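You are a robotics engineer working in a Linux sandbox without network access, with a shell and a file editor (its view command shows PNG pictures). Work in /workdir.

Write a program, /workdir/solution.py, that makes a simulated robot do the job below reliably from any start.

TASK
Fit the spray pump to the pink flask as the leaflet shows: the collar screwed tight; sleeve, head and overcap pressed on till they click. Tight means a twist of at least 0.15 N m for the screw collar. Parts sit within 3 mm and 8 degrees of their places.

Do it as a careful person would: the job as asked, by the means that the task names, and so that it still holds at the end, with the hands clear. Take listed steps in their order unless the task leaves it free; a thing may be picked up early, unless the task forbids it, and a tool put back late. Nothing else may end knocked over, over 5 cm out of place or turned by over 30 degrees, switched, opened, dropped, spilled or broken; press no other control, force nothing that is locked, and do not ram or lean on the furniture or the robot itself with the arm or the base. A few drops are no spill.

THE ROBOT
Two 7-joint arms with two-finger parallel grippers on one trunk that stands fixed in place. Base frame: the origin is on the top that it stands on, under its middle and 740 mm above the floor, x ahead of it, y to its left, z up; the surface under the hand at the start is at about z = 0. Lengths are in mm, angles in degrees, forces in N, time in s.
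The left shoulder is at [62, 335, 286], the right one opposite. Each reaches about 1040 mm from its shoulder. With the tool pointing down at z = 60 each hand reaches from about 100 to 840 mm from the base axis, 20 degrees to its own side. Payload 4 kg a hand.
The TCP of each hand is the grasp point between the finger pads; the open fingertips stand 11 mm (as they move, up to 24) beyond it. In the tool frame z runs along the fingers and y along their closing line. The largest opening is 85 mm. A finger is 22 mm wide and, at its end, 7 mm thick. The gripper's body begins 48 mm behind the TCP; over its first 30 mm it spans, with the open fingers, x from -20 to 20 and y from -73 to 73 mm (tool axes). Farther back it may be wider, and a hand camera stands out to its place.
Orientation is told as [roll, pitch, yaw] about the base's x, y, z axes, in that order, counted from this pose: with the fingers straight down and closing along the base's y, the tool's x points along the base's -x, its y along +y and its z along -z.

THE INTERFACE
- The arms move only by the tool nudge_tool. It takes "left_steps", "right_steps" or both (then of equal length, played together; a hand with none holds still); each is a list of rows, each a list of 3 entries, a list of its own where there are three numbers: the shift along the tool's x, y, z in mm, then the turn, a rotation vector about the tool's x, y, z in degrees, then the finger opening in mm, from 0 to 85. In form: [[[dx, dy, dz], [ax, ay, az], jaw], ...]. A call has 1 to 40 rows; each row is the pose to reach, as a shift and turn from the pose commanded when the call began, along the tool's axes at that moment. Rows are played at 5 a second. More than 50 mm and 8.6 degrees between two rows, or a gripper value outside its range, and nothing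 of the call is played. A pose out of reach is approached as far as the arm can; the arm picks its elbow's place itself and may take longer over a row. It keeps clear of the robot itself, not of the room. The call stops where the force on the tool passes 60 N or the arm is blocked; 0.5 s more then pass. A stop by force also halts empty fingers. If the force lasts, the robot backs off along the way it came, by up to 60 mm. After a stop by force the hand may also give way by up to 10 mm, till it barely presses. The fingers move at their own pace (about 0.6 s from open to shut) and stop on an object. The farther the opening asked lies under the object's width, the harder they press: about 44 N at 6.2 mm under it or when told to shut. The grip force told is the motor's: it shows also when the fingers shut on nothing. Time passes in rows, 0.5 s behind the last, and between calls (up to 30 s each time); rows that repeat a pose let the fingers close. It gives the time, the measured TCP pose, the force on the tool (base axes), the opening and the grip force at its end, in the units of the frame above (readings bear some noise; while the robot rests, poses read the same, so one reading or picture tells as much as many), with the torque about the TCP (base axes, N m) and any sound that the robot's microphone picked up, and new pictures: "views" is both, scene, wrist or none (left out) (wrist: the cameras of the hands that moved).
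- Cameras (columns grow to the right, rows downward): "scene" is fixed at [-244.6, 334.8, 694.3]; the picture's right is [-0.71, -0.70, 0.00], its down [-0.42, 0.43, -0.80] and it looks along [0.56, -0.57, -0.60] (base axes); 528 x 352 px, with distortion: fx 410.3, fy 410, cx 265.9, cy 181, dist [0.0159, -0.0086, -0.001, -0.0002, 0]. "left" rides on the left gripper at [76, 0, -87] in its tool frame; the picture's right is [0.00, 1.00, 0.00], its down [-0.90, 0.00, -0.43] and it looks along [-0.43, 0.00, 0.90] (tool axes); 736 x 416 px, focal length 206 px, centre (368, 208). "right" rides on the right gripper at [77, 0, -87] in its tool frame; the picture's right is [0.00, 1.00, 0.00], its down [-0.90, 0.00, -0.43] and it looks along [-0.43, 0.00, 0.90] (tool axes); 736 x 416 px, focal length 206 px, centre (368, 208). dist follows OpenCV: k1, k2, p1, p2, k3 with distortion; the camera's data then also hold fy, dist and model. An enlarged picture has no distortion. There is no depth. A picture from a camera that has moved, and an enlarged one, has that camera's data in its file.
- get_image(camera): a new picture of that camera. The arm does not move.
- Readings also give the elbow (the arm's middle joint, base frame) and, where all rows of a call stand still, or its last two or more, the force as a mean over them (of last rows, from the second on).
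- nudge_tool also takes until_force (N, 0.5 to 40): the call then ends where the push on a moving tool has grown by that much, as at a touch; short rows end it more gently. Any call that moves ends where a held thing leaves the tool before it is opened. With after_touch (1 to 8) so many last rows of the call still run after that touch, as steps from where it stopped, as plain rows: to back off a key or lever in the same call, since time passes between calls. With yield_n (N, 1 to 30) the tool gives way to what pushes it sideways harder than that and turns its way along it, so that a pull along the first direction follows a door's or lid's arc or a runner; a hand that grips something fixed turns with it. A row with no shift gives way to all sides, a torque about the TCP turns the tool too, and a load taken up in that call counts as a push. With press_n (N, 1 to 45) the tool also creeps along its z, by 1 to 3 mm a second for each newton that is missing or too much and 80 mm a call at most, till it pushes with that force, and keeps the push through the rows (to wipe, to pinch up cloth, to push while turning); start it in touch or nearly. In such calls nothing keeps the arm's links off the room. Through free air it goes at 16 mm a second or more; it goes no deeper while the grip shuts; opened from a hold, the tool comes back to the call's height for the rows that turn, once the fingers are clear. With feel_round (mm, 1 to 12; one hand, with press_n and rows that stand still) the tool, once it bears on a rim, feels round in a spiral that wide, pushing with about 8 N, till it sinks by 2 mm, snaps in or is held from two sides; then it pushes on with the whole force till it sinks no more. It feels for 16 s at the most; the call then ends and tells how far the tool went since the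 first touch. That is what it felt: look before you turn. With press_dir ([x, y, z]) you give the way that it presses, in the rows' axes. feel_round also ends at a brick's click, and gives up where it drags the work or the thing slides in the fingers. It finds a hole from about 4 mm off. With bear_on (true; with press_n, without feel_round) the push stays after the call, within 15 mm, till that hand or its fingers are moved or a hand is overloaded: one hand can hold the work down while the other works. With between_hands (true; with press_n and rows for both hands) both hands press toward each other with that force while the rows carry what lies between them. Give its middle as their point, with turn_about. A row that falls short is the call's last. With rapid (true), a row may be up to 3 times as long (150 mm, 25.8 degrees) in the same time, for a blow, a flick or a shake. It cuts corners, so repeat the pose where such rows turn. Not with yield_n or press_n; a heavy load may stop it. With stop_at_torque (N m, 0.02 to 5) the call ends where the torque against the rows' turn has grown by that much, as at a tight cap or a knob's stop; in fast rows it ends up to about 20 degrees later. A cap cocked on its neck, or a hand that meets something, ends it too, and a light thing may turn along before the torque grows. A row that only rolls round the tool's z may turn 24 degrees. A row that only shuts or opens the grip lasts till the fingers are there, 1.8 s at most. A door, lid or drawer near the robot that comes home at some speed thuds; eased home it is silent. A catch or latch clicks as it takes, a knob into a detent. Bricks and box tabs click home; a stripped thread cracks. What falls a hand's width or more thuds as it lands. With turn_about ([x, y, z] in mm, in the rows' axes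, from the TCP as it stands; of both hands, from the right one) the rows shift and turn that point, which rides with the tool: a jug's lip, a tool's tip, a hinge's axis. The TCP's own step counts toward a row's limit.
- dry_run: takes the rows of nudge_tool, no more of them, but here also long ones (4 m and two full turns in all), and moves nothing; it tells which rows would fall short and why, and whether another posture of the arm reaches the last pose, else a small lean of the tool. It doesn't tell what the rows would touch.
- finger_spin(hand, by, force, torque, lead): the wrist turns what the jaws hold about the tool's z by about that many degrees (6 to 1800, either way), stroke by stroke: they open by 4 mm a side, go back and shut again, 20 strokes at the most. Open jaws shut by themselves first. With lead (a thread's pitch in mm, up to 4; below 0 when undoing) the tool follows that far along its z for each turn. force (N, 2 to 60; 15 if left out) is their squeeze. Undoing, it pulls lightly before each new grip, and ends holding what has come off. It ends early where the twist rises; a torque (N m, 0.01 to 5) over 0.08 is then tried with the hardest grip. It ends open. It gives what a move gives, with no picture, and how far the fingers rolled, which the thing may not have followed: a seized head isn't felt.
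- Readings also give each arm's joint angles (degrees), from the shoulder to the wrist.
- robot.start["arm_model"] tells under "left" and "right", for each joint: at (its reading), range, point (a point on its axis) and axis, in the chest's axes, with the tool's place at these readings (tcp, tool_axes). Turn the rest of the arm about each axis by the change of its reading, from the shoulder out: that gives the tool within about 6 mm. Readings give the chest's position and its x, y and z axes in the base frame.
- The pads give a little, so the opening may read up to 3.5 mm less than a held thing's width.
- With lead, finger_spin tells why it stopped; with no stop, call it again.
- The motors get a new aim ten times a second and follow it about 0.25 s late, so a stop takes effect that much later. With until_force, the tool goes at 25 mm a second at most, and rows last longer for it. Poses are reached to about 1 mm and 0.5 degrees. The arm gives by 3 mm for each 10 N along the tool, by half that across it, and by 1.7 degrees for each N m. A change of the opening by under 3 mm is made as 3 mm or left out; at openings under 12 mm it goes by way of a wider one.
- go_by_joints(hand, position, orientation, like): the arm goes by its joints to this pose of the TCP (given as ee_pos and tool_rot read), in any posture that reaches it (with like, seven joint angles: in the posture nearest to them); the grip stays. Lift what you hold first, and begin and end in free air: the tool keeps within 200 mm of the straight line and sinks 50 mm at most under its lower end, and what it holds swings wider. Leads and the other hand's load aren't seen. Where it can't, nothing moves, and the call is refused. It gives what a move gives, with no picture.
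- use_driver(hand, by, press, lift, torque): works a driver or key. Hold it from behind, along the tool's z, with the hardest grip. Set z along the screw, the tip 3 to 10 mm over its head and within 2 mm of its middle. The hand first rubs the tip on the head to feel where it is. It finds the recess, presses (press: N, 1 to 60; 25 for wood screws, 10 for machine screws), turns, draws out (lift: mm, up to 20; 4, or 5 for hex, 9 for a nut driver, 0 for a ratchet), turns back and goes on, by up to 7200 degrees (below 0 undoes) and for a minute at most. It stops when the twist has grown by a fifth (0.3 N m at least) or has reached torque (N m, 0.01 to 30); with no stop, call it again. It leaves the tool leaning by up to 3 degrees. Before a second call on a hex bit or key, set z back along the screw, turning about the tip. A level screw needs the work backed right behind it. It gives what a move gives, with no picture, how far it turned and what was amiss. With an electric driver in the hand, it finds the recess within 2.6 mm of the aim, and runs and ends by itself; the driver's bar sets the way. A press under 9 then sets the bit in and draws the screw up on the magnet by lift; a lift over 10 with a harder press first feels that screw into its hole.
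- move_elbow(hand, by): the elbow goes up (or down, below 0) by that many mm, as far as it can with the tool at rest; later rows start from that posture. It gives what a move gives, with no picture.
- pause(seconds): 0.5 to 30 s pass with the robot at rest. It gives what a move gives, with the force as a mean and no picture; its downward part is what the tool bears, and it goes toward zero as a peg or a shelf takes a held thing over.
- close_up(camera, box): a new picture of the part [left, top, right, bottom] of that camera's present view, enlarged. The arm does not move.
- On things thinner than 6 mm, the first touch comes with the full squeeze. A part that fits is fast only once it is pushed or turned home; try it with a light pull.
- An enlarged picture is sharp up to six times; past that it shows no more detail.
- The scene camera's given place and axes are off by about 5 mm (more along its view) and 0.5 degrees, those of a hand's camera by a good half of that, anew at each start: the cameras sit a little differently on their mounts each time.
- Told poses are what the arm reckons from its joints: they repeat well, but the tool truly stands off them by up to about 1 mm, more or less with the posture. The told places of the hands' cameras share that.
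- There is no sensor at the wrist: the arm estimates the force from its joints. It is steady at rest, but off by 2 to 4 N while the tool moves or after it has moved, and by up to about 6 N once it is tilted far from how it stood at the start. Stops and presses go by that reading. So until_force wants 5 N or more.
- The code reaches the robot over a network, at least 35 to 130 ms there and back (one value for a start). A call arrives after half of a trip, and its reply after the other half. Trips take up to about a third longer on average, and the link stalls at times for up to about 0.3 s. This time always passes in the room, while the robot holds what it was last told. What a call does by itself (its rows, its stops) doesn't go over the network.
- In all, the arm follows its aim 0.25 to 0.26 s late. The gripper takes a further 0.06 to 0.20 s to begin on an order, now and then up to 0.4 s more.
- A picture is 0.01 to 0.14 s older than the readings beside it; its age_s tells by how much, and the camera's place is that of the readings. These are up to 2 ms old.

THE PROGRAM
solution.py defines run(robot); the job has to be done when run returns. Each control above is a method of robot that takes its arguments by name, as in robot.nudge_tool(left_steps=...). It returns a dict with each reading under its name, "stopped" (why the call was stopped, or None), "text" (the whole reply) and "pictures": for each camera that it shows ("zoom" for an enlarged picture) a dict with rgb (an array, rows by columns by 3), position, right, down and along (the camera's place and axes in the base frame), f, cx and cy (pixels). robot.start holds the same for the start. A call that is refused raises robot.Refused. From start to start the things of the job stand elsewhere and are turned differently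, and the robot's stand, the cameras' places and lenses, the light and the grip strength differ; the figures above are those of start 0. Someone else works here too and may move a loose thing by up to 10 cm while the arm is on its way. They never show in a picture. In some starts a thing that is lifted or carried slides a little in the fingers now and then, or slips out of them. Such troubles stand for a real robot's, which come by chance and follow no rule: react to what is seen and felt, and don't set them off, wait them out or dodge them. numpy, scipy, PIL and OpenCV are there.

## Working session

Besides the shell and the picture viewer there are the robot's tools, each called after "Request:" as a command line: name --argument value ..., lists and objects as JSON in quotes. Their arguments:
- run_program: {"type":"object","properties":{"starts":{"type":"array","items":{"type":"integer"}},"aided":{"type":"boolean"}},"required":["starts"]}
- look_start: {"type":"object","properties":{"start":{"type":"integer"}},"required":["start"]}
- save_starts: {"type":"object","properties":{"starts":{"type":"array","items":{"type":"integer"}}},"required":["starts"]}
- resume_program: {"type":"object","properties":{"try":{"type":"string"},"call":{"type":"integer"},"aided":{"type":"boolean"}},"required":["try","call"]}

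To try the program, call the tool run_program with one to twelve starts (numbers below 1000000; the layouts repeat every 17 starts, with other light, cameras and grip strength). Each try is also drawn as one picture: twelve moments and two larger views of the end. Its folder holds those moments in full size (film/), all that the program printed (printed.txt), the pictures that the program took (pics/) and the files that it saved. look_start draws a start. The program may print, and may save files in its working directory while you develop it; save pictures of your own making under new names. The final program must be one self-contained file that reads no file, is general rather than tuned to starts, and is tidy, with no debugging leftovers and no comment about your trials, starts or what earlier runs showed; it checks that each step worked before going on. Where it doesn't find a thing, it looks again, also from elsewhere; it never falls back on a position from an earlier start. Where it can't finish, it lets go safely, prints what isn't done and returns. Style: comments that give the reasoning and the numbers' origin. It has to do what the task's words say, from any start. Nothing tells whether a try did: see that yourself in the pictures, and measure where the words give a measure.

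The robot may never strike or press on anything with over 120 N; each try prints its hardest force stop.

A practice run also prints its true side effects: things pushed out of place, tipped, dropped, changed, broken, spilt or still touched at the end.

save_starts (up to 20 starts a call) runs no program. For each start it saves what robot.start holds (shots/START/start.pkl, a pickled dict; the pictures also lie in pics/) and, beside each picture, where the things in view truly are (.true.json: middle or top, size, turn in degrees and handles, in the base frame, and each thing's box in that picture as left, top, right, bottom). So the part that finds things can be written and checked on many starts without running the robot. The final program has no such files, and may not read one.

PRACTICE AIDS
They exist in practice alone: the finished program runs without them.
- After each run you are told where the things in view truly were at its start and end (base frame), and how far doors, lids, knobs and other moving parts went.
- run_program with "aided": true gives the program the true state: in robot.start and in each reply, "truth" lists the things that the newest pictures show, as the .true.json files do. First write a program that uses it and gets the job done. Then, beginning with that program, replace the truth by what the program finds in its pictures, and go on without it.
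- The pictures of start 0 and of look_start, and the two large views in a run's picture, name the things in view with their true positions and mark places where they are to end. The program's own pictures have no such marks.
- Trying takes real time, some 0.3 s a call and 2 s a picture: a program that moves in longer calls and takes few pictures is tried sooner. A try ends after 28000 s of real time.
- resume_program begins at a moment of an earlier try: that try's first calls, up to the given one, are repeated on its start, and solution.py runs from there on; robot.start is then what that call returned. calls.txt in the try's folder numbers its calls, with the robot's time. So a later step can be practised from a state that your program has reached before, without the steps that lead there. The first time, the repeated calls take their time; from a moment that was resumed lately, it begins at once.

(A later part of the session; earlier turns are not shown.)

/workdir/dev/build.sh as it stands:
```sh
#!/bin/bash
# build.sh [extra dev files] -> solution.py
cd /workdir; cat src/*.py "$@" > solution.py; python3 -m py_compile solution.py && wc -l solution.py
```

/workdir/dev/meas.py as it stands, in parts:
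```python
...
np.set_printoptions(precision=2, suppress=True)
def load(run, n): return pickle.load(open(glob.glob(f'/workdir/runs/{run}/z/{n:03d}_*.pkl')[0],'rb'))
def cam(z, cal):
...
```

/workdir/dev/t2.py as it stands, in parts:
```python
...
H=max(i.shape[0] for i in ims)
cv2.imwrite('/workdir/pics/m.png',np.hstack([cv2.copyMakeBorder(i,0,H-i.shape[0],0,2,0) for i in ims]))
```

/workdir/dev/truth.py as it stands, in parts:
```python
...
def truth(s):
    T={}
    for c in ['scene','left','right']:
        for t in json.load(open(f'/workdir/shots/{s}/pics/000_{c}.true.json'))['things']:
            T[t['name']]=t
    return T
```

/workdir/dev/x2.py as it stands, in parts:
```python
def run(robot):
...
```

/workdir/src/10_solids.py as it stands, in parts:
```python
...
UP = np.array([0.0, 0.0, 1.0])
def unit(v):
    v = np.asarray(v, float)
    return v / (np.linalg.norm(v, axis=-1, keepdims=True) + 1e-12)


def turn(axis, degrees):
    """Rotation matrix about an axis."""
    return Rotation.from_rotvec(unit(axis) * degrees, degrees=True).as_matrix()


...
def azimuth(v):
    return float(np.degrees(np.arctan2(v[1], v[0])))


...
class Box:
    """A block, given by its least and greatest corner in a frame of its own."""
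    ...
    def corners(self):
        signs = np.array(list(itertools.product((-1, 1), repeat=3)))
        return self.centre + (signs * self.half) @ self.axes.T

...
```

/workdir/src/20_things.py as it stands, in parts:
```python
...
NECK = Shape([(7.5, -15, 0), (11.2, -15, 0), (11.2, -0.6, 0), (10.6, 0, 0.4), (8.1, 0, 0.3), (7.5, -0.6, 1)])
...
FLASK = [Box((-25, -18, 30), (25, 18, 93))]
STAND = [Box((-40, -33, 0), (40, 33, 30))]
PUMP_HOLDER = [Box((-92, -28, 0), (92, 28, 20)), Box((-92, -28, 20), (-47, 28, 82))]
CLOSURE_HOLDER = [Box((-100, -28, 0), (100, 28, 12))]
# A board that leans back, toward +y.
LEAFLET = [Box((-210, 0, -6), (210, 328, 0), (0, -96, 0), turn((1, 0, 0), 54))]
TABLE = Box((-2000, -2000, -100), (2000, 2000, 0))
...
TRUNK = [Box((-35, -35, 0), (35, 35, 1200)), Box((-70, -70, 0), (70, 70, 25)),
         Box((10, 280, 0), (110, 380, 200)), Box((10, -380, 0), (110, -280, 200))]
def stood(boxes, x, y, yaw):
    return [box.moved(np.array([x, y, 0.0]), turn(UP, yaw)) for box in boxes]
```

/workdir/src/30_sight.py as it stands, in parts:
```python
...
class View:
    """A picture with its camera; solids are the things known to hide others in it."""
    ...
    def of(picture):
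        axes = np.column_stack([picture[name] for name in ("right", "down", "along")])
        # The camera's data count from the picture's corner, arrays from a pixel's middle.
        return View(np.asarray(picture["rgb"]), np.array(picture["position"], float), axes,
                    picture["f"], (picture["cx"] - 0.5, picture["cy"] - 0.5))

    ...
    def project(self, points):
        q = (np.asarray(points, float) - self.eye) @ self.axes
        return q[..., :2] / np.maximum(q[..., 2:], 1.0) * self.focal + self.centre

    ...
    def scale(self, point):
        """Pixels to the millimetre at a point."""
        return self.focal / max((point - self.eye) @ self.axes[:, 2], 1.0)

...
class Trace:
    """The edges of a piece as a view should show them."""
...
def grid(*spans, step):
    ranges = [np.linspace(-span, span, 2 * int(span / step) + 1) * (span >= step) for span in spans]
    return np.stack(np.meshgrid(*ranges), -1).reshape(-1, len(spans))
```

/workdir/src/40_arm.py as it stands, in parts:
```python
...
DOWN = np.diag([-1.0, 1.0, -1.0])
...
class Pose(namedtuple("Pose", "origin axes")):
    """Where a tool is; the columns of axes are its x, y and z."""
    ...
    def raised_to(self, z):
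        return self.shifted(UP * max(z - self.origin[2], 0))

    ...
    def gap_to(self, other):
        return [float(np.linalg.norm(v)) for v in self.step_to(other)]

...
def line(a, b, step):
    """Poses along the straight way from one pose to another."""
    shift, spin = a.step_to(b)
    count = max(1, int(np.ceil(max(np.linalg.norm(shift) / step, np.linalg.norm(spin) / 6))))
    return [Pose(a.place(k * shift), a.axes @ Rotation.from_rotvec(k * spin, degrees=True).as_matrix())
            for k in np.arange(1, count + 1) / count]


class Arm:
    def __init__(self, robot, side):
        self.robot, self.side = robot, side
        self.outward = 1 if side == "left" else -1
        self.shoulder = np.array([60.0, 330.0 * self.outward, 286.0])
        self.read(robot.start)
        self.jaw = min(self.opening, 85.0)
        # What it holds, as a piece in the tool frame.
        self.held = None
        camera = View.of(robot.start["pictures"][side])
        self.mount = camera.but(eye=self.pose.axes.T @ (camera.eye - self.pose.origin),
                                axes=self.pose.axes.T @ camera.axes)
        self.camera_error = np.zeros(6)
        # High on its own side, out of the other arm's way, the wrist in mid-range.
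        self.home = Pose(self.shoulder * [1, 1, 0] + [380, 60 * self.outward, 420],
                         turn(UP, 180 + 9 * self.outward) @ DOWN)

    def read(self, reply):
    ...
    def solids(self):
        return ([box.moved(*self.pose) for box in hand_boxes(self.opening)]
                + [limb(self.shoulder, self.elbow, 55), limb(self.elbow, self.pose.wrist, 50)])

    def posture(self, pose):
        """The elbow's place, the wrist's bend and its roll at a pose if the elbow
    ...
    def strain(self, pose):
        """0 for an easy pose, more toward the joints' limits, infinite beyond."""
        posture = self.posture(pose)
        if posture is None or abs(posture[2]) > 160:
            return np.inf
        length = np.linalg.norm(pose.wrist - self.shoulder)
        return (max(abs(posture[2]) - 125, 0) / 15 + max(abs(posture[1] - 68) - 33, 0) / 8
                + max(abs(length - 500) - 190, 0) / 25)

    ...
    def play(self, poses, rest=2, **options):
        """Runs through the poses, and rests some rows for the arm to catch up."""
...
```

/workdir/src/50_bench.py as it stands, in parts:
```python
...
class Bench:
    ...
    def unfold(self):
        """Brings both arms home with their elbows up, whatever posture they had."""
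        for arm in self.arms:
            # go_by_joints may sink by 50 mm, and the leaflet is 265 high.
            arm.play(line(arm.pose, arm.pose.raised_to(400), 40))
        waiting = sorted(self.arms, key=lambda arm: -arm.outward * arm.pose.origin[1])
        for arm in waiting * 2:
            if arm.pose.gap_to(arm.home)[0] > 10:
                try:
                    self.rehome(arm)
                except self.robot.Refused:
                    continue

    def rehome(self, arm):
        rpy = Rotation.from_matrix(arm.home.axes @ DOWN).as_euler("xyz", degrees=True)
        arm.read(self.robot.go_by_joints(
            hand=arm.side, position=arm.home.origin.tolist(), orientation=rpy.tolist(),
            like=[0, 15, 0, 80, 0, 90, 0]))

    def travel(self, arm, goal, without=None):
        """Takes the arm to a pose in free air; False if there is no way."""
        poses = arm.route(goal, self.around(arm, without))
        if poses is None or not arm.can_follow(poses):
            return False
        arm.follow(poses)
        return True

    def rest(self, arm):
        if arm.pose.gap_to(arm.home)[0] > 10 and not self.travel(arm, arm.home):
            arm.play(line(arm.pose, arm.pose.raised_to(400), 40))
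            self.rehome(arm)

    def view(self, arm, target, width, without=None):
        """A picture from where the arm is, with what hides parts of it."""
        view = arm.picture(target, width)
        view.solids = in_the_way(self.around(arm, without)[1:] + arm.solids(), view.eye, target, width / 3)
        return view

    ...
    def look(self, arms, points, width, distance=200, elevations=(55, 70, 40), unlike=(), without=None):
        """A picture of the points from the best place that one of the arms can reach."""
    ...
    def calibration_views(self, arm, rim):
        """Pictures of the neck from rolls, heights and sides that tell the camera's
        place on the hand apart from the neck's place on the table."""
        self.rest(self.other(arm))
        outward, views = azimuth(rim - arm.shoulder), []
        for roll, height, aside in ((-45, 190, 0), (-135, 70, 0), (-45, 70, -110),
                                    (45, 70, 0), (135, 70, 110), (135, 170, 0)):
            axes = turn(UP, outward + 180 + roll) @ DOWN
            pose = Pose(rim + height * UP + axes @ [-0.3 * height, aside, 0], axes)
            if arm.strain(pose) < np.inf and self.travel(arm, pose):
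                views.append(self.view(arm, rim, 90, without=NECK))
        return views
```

Request:
run_program --starts '[3,7]' --aided true

```text
start 3: the program ran to its end; ended at 173 s after 130 calls; force stops 0; side effects: none; picture: runs/014_start3/film.png
truly, at the start (base frame, mm): neck seal middle [276.0, 174.0, 5.0], turned -76.0 degrees; pump body middle [360.0, 375.0, 54.0], turned -107.0 degrees; pump spring middle [374.0, 272.0, 3.0], turned -53.0 degrees; pump piston middle [319.0, 242.0, 30.0], turned -107.0 degrees; screw collar middle [247.0, -146.0, 13.0], turned 54.0 degrees; collar sleeve middle [424.0, -194.0, 11.0], turned -171.0 degrees; spray head middle [430.0, -14.0, 7.0], turned 78.0 degrees; spray overcap middle [276.0, -14.0, 21.0], turned 139.0 degrees; square spray flask middle [350.0, 50.0, 58.0], turned -90.0 degrees; closure holder middle [340.0, -170.0, 9.0], turned -90.0 degrees; leaflet middle [580.0, 71.0, 133.0], turned -98.0 degrees; pump holder middle [339.0, 309.0, 41.0], turned -107.0 degrees
truly, at the end (base frame, mm): neck seal middle [276.0, 174.0, 5.0], turned -76.0 degrees; pump body middle [360.0, 375.0, 54.0], turned -107.0 degrees; pump piston middle [319.0, 242.0, 30.0], turned -107.0 degrees; screw collar middle [247.0, -146.0, 13.0], turned 54.0 degrees; collar sleeve middle [424.0, -194.0, 11.0], turned -171.0 degrees; spray head middle [430.0, -14.0, 7.0], turned 78.0 degrees; spray overcap middle [276.0, -14.0, 21.0], turned 139.0 degrees; closure holder middle [340.0, -170.0, 9.0], turned -90.0 degrees; square spray flask middle [350.0, 50.0, 58.0], turned -90.0 degrees; leaflet middle [580.0, 71.0, 133.0], turned -98.0 degrees; pump holder middle [339.0, 309.0, 41.0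], turned -107.0 degrees
home [array([-6.9,  9.7,  2.9, 75.1, -0.5, 95.2,  0.7]), array([-6.9,  9.8,  2.7, 75. , -0.4, 95.3,  0.7])] 9.547480344772339
over True [ 14.9  23.9 -21.1  57.    8.5 100.6  57.2]
over True [ 14.7  23.8 -21.2  56.9   8.5 100.5  57.1]
cal 6 33.32636594772339
cal 6 48.740320920944214
tile [ 260. -280.    0.] right [ 259.8 -279.7  399.1] [-100.8   21.9 -118.9  112.3   19.3   79.4   96.2]
tile [ 440. -280.    0.] right [ 440.3 -279.   399.9] [-45.5  29.6 -69.6  85.9  27.8  83.5  95.2]
tile [440. -60.   0.] right [438.8 -59.5 400.1] [ -4.   40.6 -66.5  68.8  36.7  91.8  95.3]
tile [260. -60.   0.] right [259.8 -59.4 399.5] [-16.   22.8 -79.2  96.6  22.8  80.   83.5]
tile [260. 160.   0.] left [258.4 158.4 399. ] [-17.  -23.5 -37.  117.9 -13.8  81.4  14.5]
tile [440. 160.   0.] left [440.8 156.3 399.2] [-18.5  12.8 -58.1  97.4  11.2  76.  -41.5]
tile [440. 380.   0.] left [440.2 377.9 401.1] [-42.4   3.5 -42.2 102.6   2.4  74.9 -30.1]
tile [260. 380.   0.] left [261.5 378.1 399.5] [-50.1 -25.8 -30.1 120.  -12.7  82.8 -35.9]
tiles 68.59670615196228
missing set()
104.87997317314148 {'nudge_tool': [45, 68.6301782131195], 'go_by_joints': [2, 7.9583282470703125], 'close_up': [40, 18.800727367401123], 'dry_run': [43, 5.553203105926514]}

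start 7: the program ran to its end; ended at 200 s after 126 calls; force stops 2, the hardest at 80 N; side effects: none; picture: runs/014_start7/film.png
truly, at the start (base frame, mm): neck seal middle [577.0, 37.0, 5.0], turned 99.0 degrees; pump body middle [875.0, -22.0, 54.0], turned -174.0 degrees; pump spring middle [692.0, -55.0, 9.0], turned -24.0 degrees; pump piston middle [738.0, -37.0, 30.0], turned -174.0 degrees; screw collar middle [715.0, 51.0, 13.0], turned -129.0 degrees; collar sleeve middle [524.0, -108.0, 11.0], turned -102.0 degrees; spray head middle [526.0, -12.0, 7.0], turned -124.0 degrees; spray overcap middle [291.0, -110.0, 21.0], turned -158.0 degrees; leaflet middle [587.0, -255.0, 133.0], turned 176.0 degrees; closure holder middle [380.0, -40.0, 9.0], turned -180.0 degrees; square spray flask middle [600.0, -50.0, 58.0], turned 180.0 degrees
truly, at the end (base frame, mm): neck seal middle [577.0, 37.0, 5.0], turned 99.0 degrees; pump body middle [875.0, -22.0, 54.0], turned -174.0 degrees; pump spring middle [692.0, -55.0, 9.0], turned -24.0 degrees; pump piston middle [738.0, -37.0, 30.0], turned -174.0 degrees; screw collar middle [715.0, 51.0, 13.0], turned -129.0 degrees; collar sleeve middle [513.0, -53.0, 11.0], turned 167.0 degrees; spray head middle [526.0, -12.0, 7.0], turned -124.0 degrees; spray overcap middle [291.0, -110.0, 21.0], turned -158.0 degrees; closure holder middle [380.0, -40.0, 9.0], turned 180.0 degrees; square spray flask middle [600.0, -50.0, 58.0], turned 180.0 degrees; leaflet middle [663.0, -244.0, 133.0], turned -173.0 degrees
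home [array([-8.2,  9.8,  1.2, 74.9, -0.1, 95.4,  0.3]), array([-8.1,  9.9,  1.3, 74.9, -0.2, 95.4,  0.6])] 9.676530599594116
over True [ 15.2  23.7 -20.4  57.1   8.2 100.4  57.6]
over True [ 15.6  23.6 -19.8  57.2   8.2 100.2  57.2]
cal 3 28.722304582595825
cal 5 43.48142218589783
tile [270.  40.   0.] left [271.8  41.6 402. ] [ 28.1  -2.5 -22.3 107.3  -1.3  75.    9.8]
tile [ 270. -140.    0.] right [ 269.3 -139.9  401. ] [  7.  -13.7 -20.9 115.7  -5.1  77.1  33.9]
tile [ 490. -140.    0.] right [ 489.3 -139.9  399.4] [  6.1  13.4 -20.7  91.    4.7  76.5   2.6]
tile [490.  40.   0.] left [492.   42.1 399.4] [ 26.6  19.3 -11.2  82.2   3.8  78.9  -8.2]
tile [710.  40.   0.] left [621.4 -10.9 386.7] [27.5 39.7 -9.3 51.   6.  89.6 -4.5]
tile [ 710. -140.    0.] right [ 709.5 -140.2  399.3] [  9.6  44.7 -14.8  39.6  10.4  96.7  11. ]
tile [ 930. -140.    0.] right [ 825.5 -140.   387.5] [ 10.3  49.2 -10.9  41.6  16.4  65.9  10.6]
tile [930.  40.   0.] left [731.4  41.3 348.6] [23.6 40.4 -4.2 65.1 16.6 52.9 -3.9]
tiles 71.85427927970886
missing set()
   ![80] nudge_tool stopped in row 12 (right hand): the force on the tool passed its limit at 72 N (the readings are from after the stop); the commanded pose is now the measured one
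pump body the right hand did not get where it should
   ![82] nudge_tool stopped in row 4 (right hand): the force on the tool passed its limit at 80 N (the readings are from after the stop); the commanded pose is now the measured one
pump piston the right hand did not get where it should
   ![99] nudge_tool right hand out of reach, approached as far as the arm can: row 6 (row 6: joint 6 at its end (1 is at the shoulder); short by 15.0 mm and 0.0 degrees)
116.37530303001404 {'nudge_tool': [47, 79.19553065299988], 'go_by_joints': [3, 9.75398874282837], 'close_up': [32, 16.661587715148926], 'dry_run': [44, 7.1201136112213135]}
```

```bash
cd /workdir; ls runs/014_start7/film; sed -n 74,84p runs/014_start7/calls.txt | cut -c1-260
```

```text
00_0s.png
01_18s.png
02_44s.png
03_58s.png
04_75s.png
05_89s.png
06_108s.png
07_122s.png
08_137s.png
09_154s.png
10_187s.png
11_200s.png
74 118.1 s dry_run
75 121.9 s nudge_tool
76 122.0 s close_up
77 122.2 s dry_run
78 126.0 s nudge_tool
79 126.3 s dry_run
80 129.8 s nudge_tool
81 130.0 s dry_run
82 132.6 s nudge_tool
83 132.7 s dry_run
84 136.8 s nudge_tool
```

View /workdir/runs/014_start7/film.png

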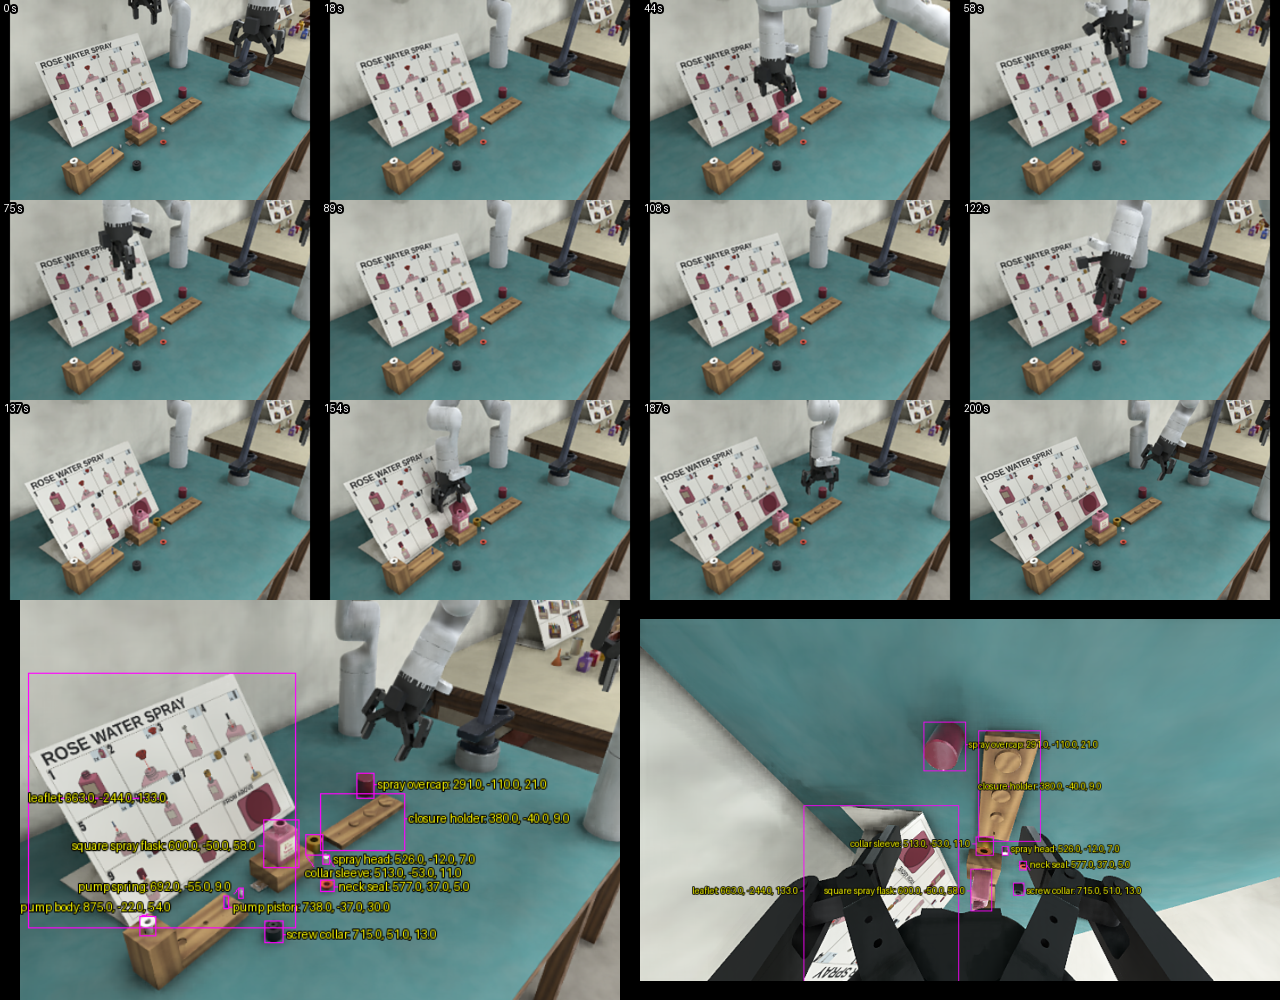

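```bash
cd /workdir/dev; cat > lib.py <<'E'
import glob, pickle, sys, json, os, time
for f in sorted(glob.glob('/workdir/src/*.py')): exec(compile(open(f).read(), f, 'exec'))
np.set_printoptions(precision=2, suppress=True)
def rundir(run): return run if run.startswith('/') else glob.glob(f'/workdir/runs/{run}')[-1]
def views(run, tag='*'):
    out=[]
    for f in sorted(glob.glob(f'{rundir(run)}/z/*_{tag}.pkl')):
        z=pickle.load(open(f,'rb')); v=View(z['rgb'],z['eye'],z['axes'],z['focal'],z['centre']); v.z=z; v.n=int(os.path.basename(f)[:3]); out.append(v)
    return out
def tr(run): return json.load(open(f'{rundir(run)}/truth.json'))
def bgr(v, k=1, g=0.8):
    im=(255*(np.clip(v.rgb[..., ::-1],0,255)/255.)**g).astype('u1').copy()
    return im if k==1 else cv2.resize(im,None,fx=k,fy=k,interpolation=cv2.INTER_CUBIC if k>1 else cv2.INTER_AREA)
def over(v, solids, k=1, im=None, col=(0,255,0)):
    im=bgr(v,k) if im is None else im
    P=lambda p: tuple(int(x) for x in np.rint(((v.project(p)+.5)*k-.5)*8).clip(-1e5,1e5))
    for s in solids:
        if isinstance(s,Box):
            c=s.corners()
            for i in range(8):
                for b in (1,2,4):
                    if not i&b and min((c[[i,i|b]]-v.eye)@v.axes[:,2])>10: cv2.line(im,P(c[i]),P(c[i|b]),col,1,cv2.LINE_AA,3)
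        else:
            t=Trace(v,s,max(0.8,4/v.scale(s.centre)/k))
            for p,o in zip(t.points,t.outline): cv2.circle(im,P(p),5,col if o else (0,255,255),-1,cv2.LINE_AA,3)
    return im
def crop(v, im, p, size, k=1):
    c=(v.project(p)+.5)*k; size=(size,size) if np.isscalar(size) else size
    return cv2.getRectSubPix(im,size,(float(c[0]),float(c[1])))
def label(im,t): cv2.putText(im,str(t),(2,12),0,.42,(0,255,255),1,cv2.LINE_AA); return im
def stack(ims, cols):
    H=max(i.shape[0] for i in ims); W=max(i.shape[1] for i in ims)
    ims=[cv2.copyMakeBorder(i,0,H-i.shape[0],0,W-i.shape[1],0) for i in ims]
    while len(ims)%cols: ims.append(ims[0]*0)
    return np.vstack([np.hstack(ims[i:i+cols]) for i in range(0,len(ims),cols)])
def show(ims, cols): cv2.imwrite('/workdir/pics/m.png', stack(ims, cols))
def world(T):
    out=[]
    for n,m in (('leaflet',LEAFLET),('square spray flask',FLASK+STAND),('pump holder',PUMP_HOLDER),('closure holder',CLOSURE_HOLDER)):
        if n in T: out+=stood(m,*T[n]['centre'][:2],T[n]['yaw'])
    return out
E
python3 - <<'E'
from lib import *
T=tr('014_start7')['first']; W=world(T)+TRUNK
vs=views('014_start7','over'); 
d=pickle.load(open('/workdir/shots/7/start.pkl','rb')); sc=View.of(d['pictures']['scene'])
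arms=[Arm(type('R',(),{'start':d}),s) for s in ('left','right')]
ims=[over(v,W) for v in vs[1:]]+[over(sc,W+arms[0].solids()+arms[1].solids(),k=1.3)]
show(ims,2)
E
```

```text
(no output)
```

View /workdir/pics/m.png

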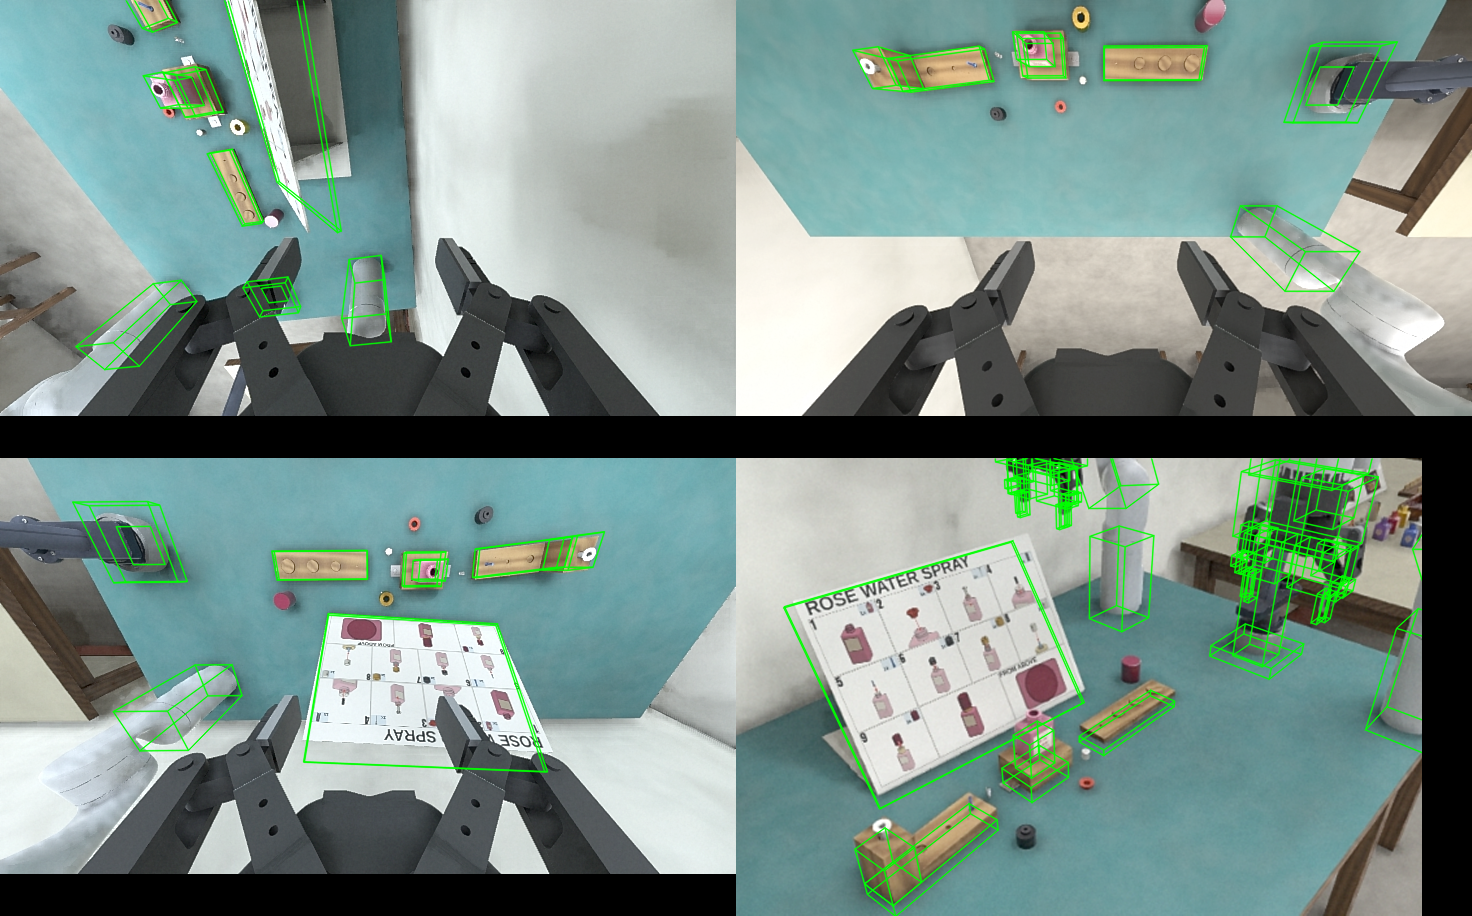

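```bash
cd /workdir; python3 - <<'E'
def sub(f,a,b):
    s=open(f).read(); assert s.count(a)==1,(f,a,s.count(a)); open(f,'w').write(s.replace(a,b))
sub('src/20_things.py','''# A board that leans back, toward +y.
LEAFLET = [Box((-210, 0, -6), (210, 328, 0), (0, -96, 0), turn((1, 0, 0), 54))]''','''# An A3 board that leans back, toward +y, and the room that its prop and foot take.
LEAFLET = [Box((-210, 0, -6), (210, 299, 0), (0, -96, 0), turn((1, 0, 0), 62)),
           Box((-210, -96, 0), (210, 97, 6)), Box((-210, 0, 0), (210, 97, 170))]''')
sub('src/40_arm.py','''[380, 60 * self.outward, 420],
                         turn(UP, 180 + 9 * self.outward) @ DOWN)''','''[400, 20 * self.outward, 400], turn(UP, 180) @ DOWN)''')
sub('src/40_arm.py','''        length = np.linalg.norm(pose.wrist - self.shoulder)
        return (max(abs(posture[2]) - 125, 0) / 15 + max(abs(posture[1] - 68) - 33, 0) / 8
                + max(abs(length - 500) - 190, 0) / 25)''','''        elbow, bend, roll = posture
        span = pose.wrist - self.shoulder
        # Once the upper arm stands upright, the elbow may swing out to either side.
        ahead = (elbow - self.shoulder) @ unit(span * [1, 1, 0])
        return (max(abs(roll) - 125, 0) / 15 + max(abs(bend - 68) - 33, 0) / 8
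                + max(np.linalg.norm(span) - 690, 0) / 25 + max(60 - ahead, 0) / 40)''')
sub('src/50_bench.py','''        if arm.pose.gap_to(arm.home)[0] > 10 and not self.travel(arm, arm.home):
            arm.play(line(arm.pose, arm.pose.raised_to(400), 40))
            self.rehome(arm)''','''        if arm.pose.gap_to(arm.home)[0] > 10:
            if not self.travel(arm, arm.home):
                arm.play(line(arm.pose, arm.pose.raised_to(400), 40))
            # The third joint shows how far the elbow has wandered to the side.
            if arm.pose.gap_to(arm.home)[0] > 10 or abs(arm.joints[2]) > 30:
                self.rehome(arm)''')
s=open('src/50_bench.py').read()
i=s.index('        outward, views = azimuth(rim')
s=s[:i]+'''        outward, views = azimuth(rim - arm.shoulder), []
        for roll, height in ((-135, 60), (-45, 100), (45, 60), (135, 100)):
            if self.travel(arm, Pose(rim + height * UP, turn(UP, outward + 180 + roll) @ DOWN)):
                views.append(self.view(arm, rim, 90, without=NECK))
        for distance, elevation in ((220, 45), (320, 65)):
            views.append(self.look([arm], rim + grid(8, 8, 0, step=8), 90, distance, (elevation, 55),
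                                   [view.eye for view in views[-1:]], without=NECK)[1])
        return views
'''
open('src/50_bench.py','w').write(s)
E
cd dev; python3 - <<'E'
from lib import *
T=tr('014_start7')['first']; W=world(T)+TRUNK
vs=views('014_start7','over'); 
d=pickle.load(open('/workdir/shots/7/start.pkl','rb')); sc=View.of(d['pictures']['scene'])
show([over(vs[1],W),over(vs[3],W)],2)
E
cd ..; dev/build.sh dev/log.py dev/x2.py
```

```text
980 solution.py
```

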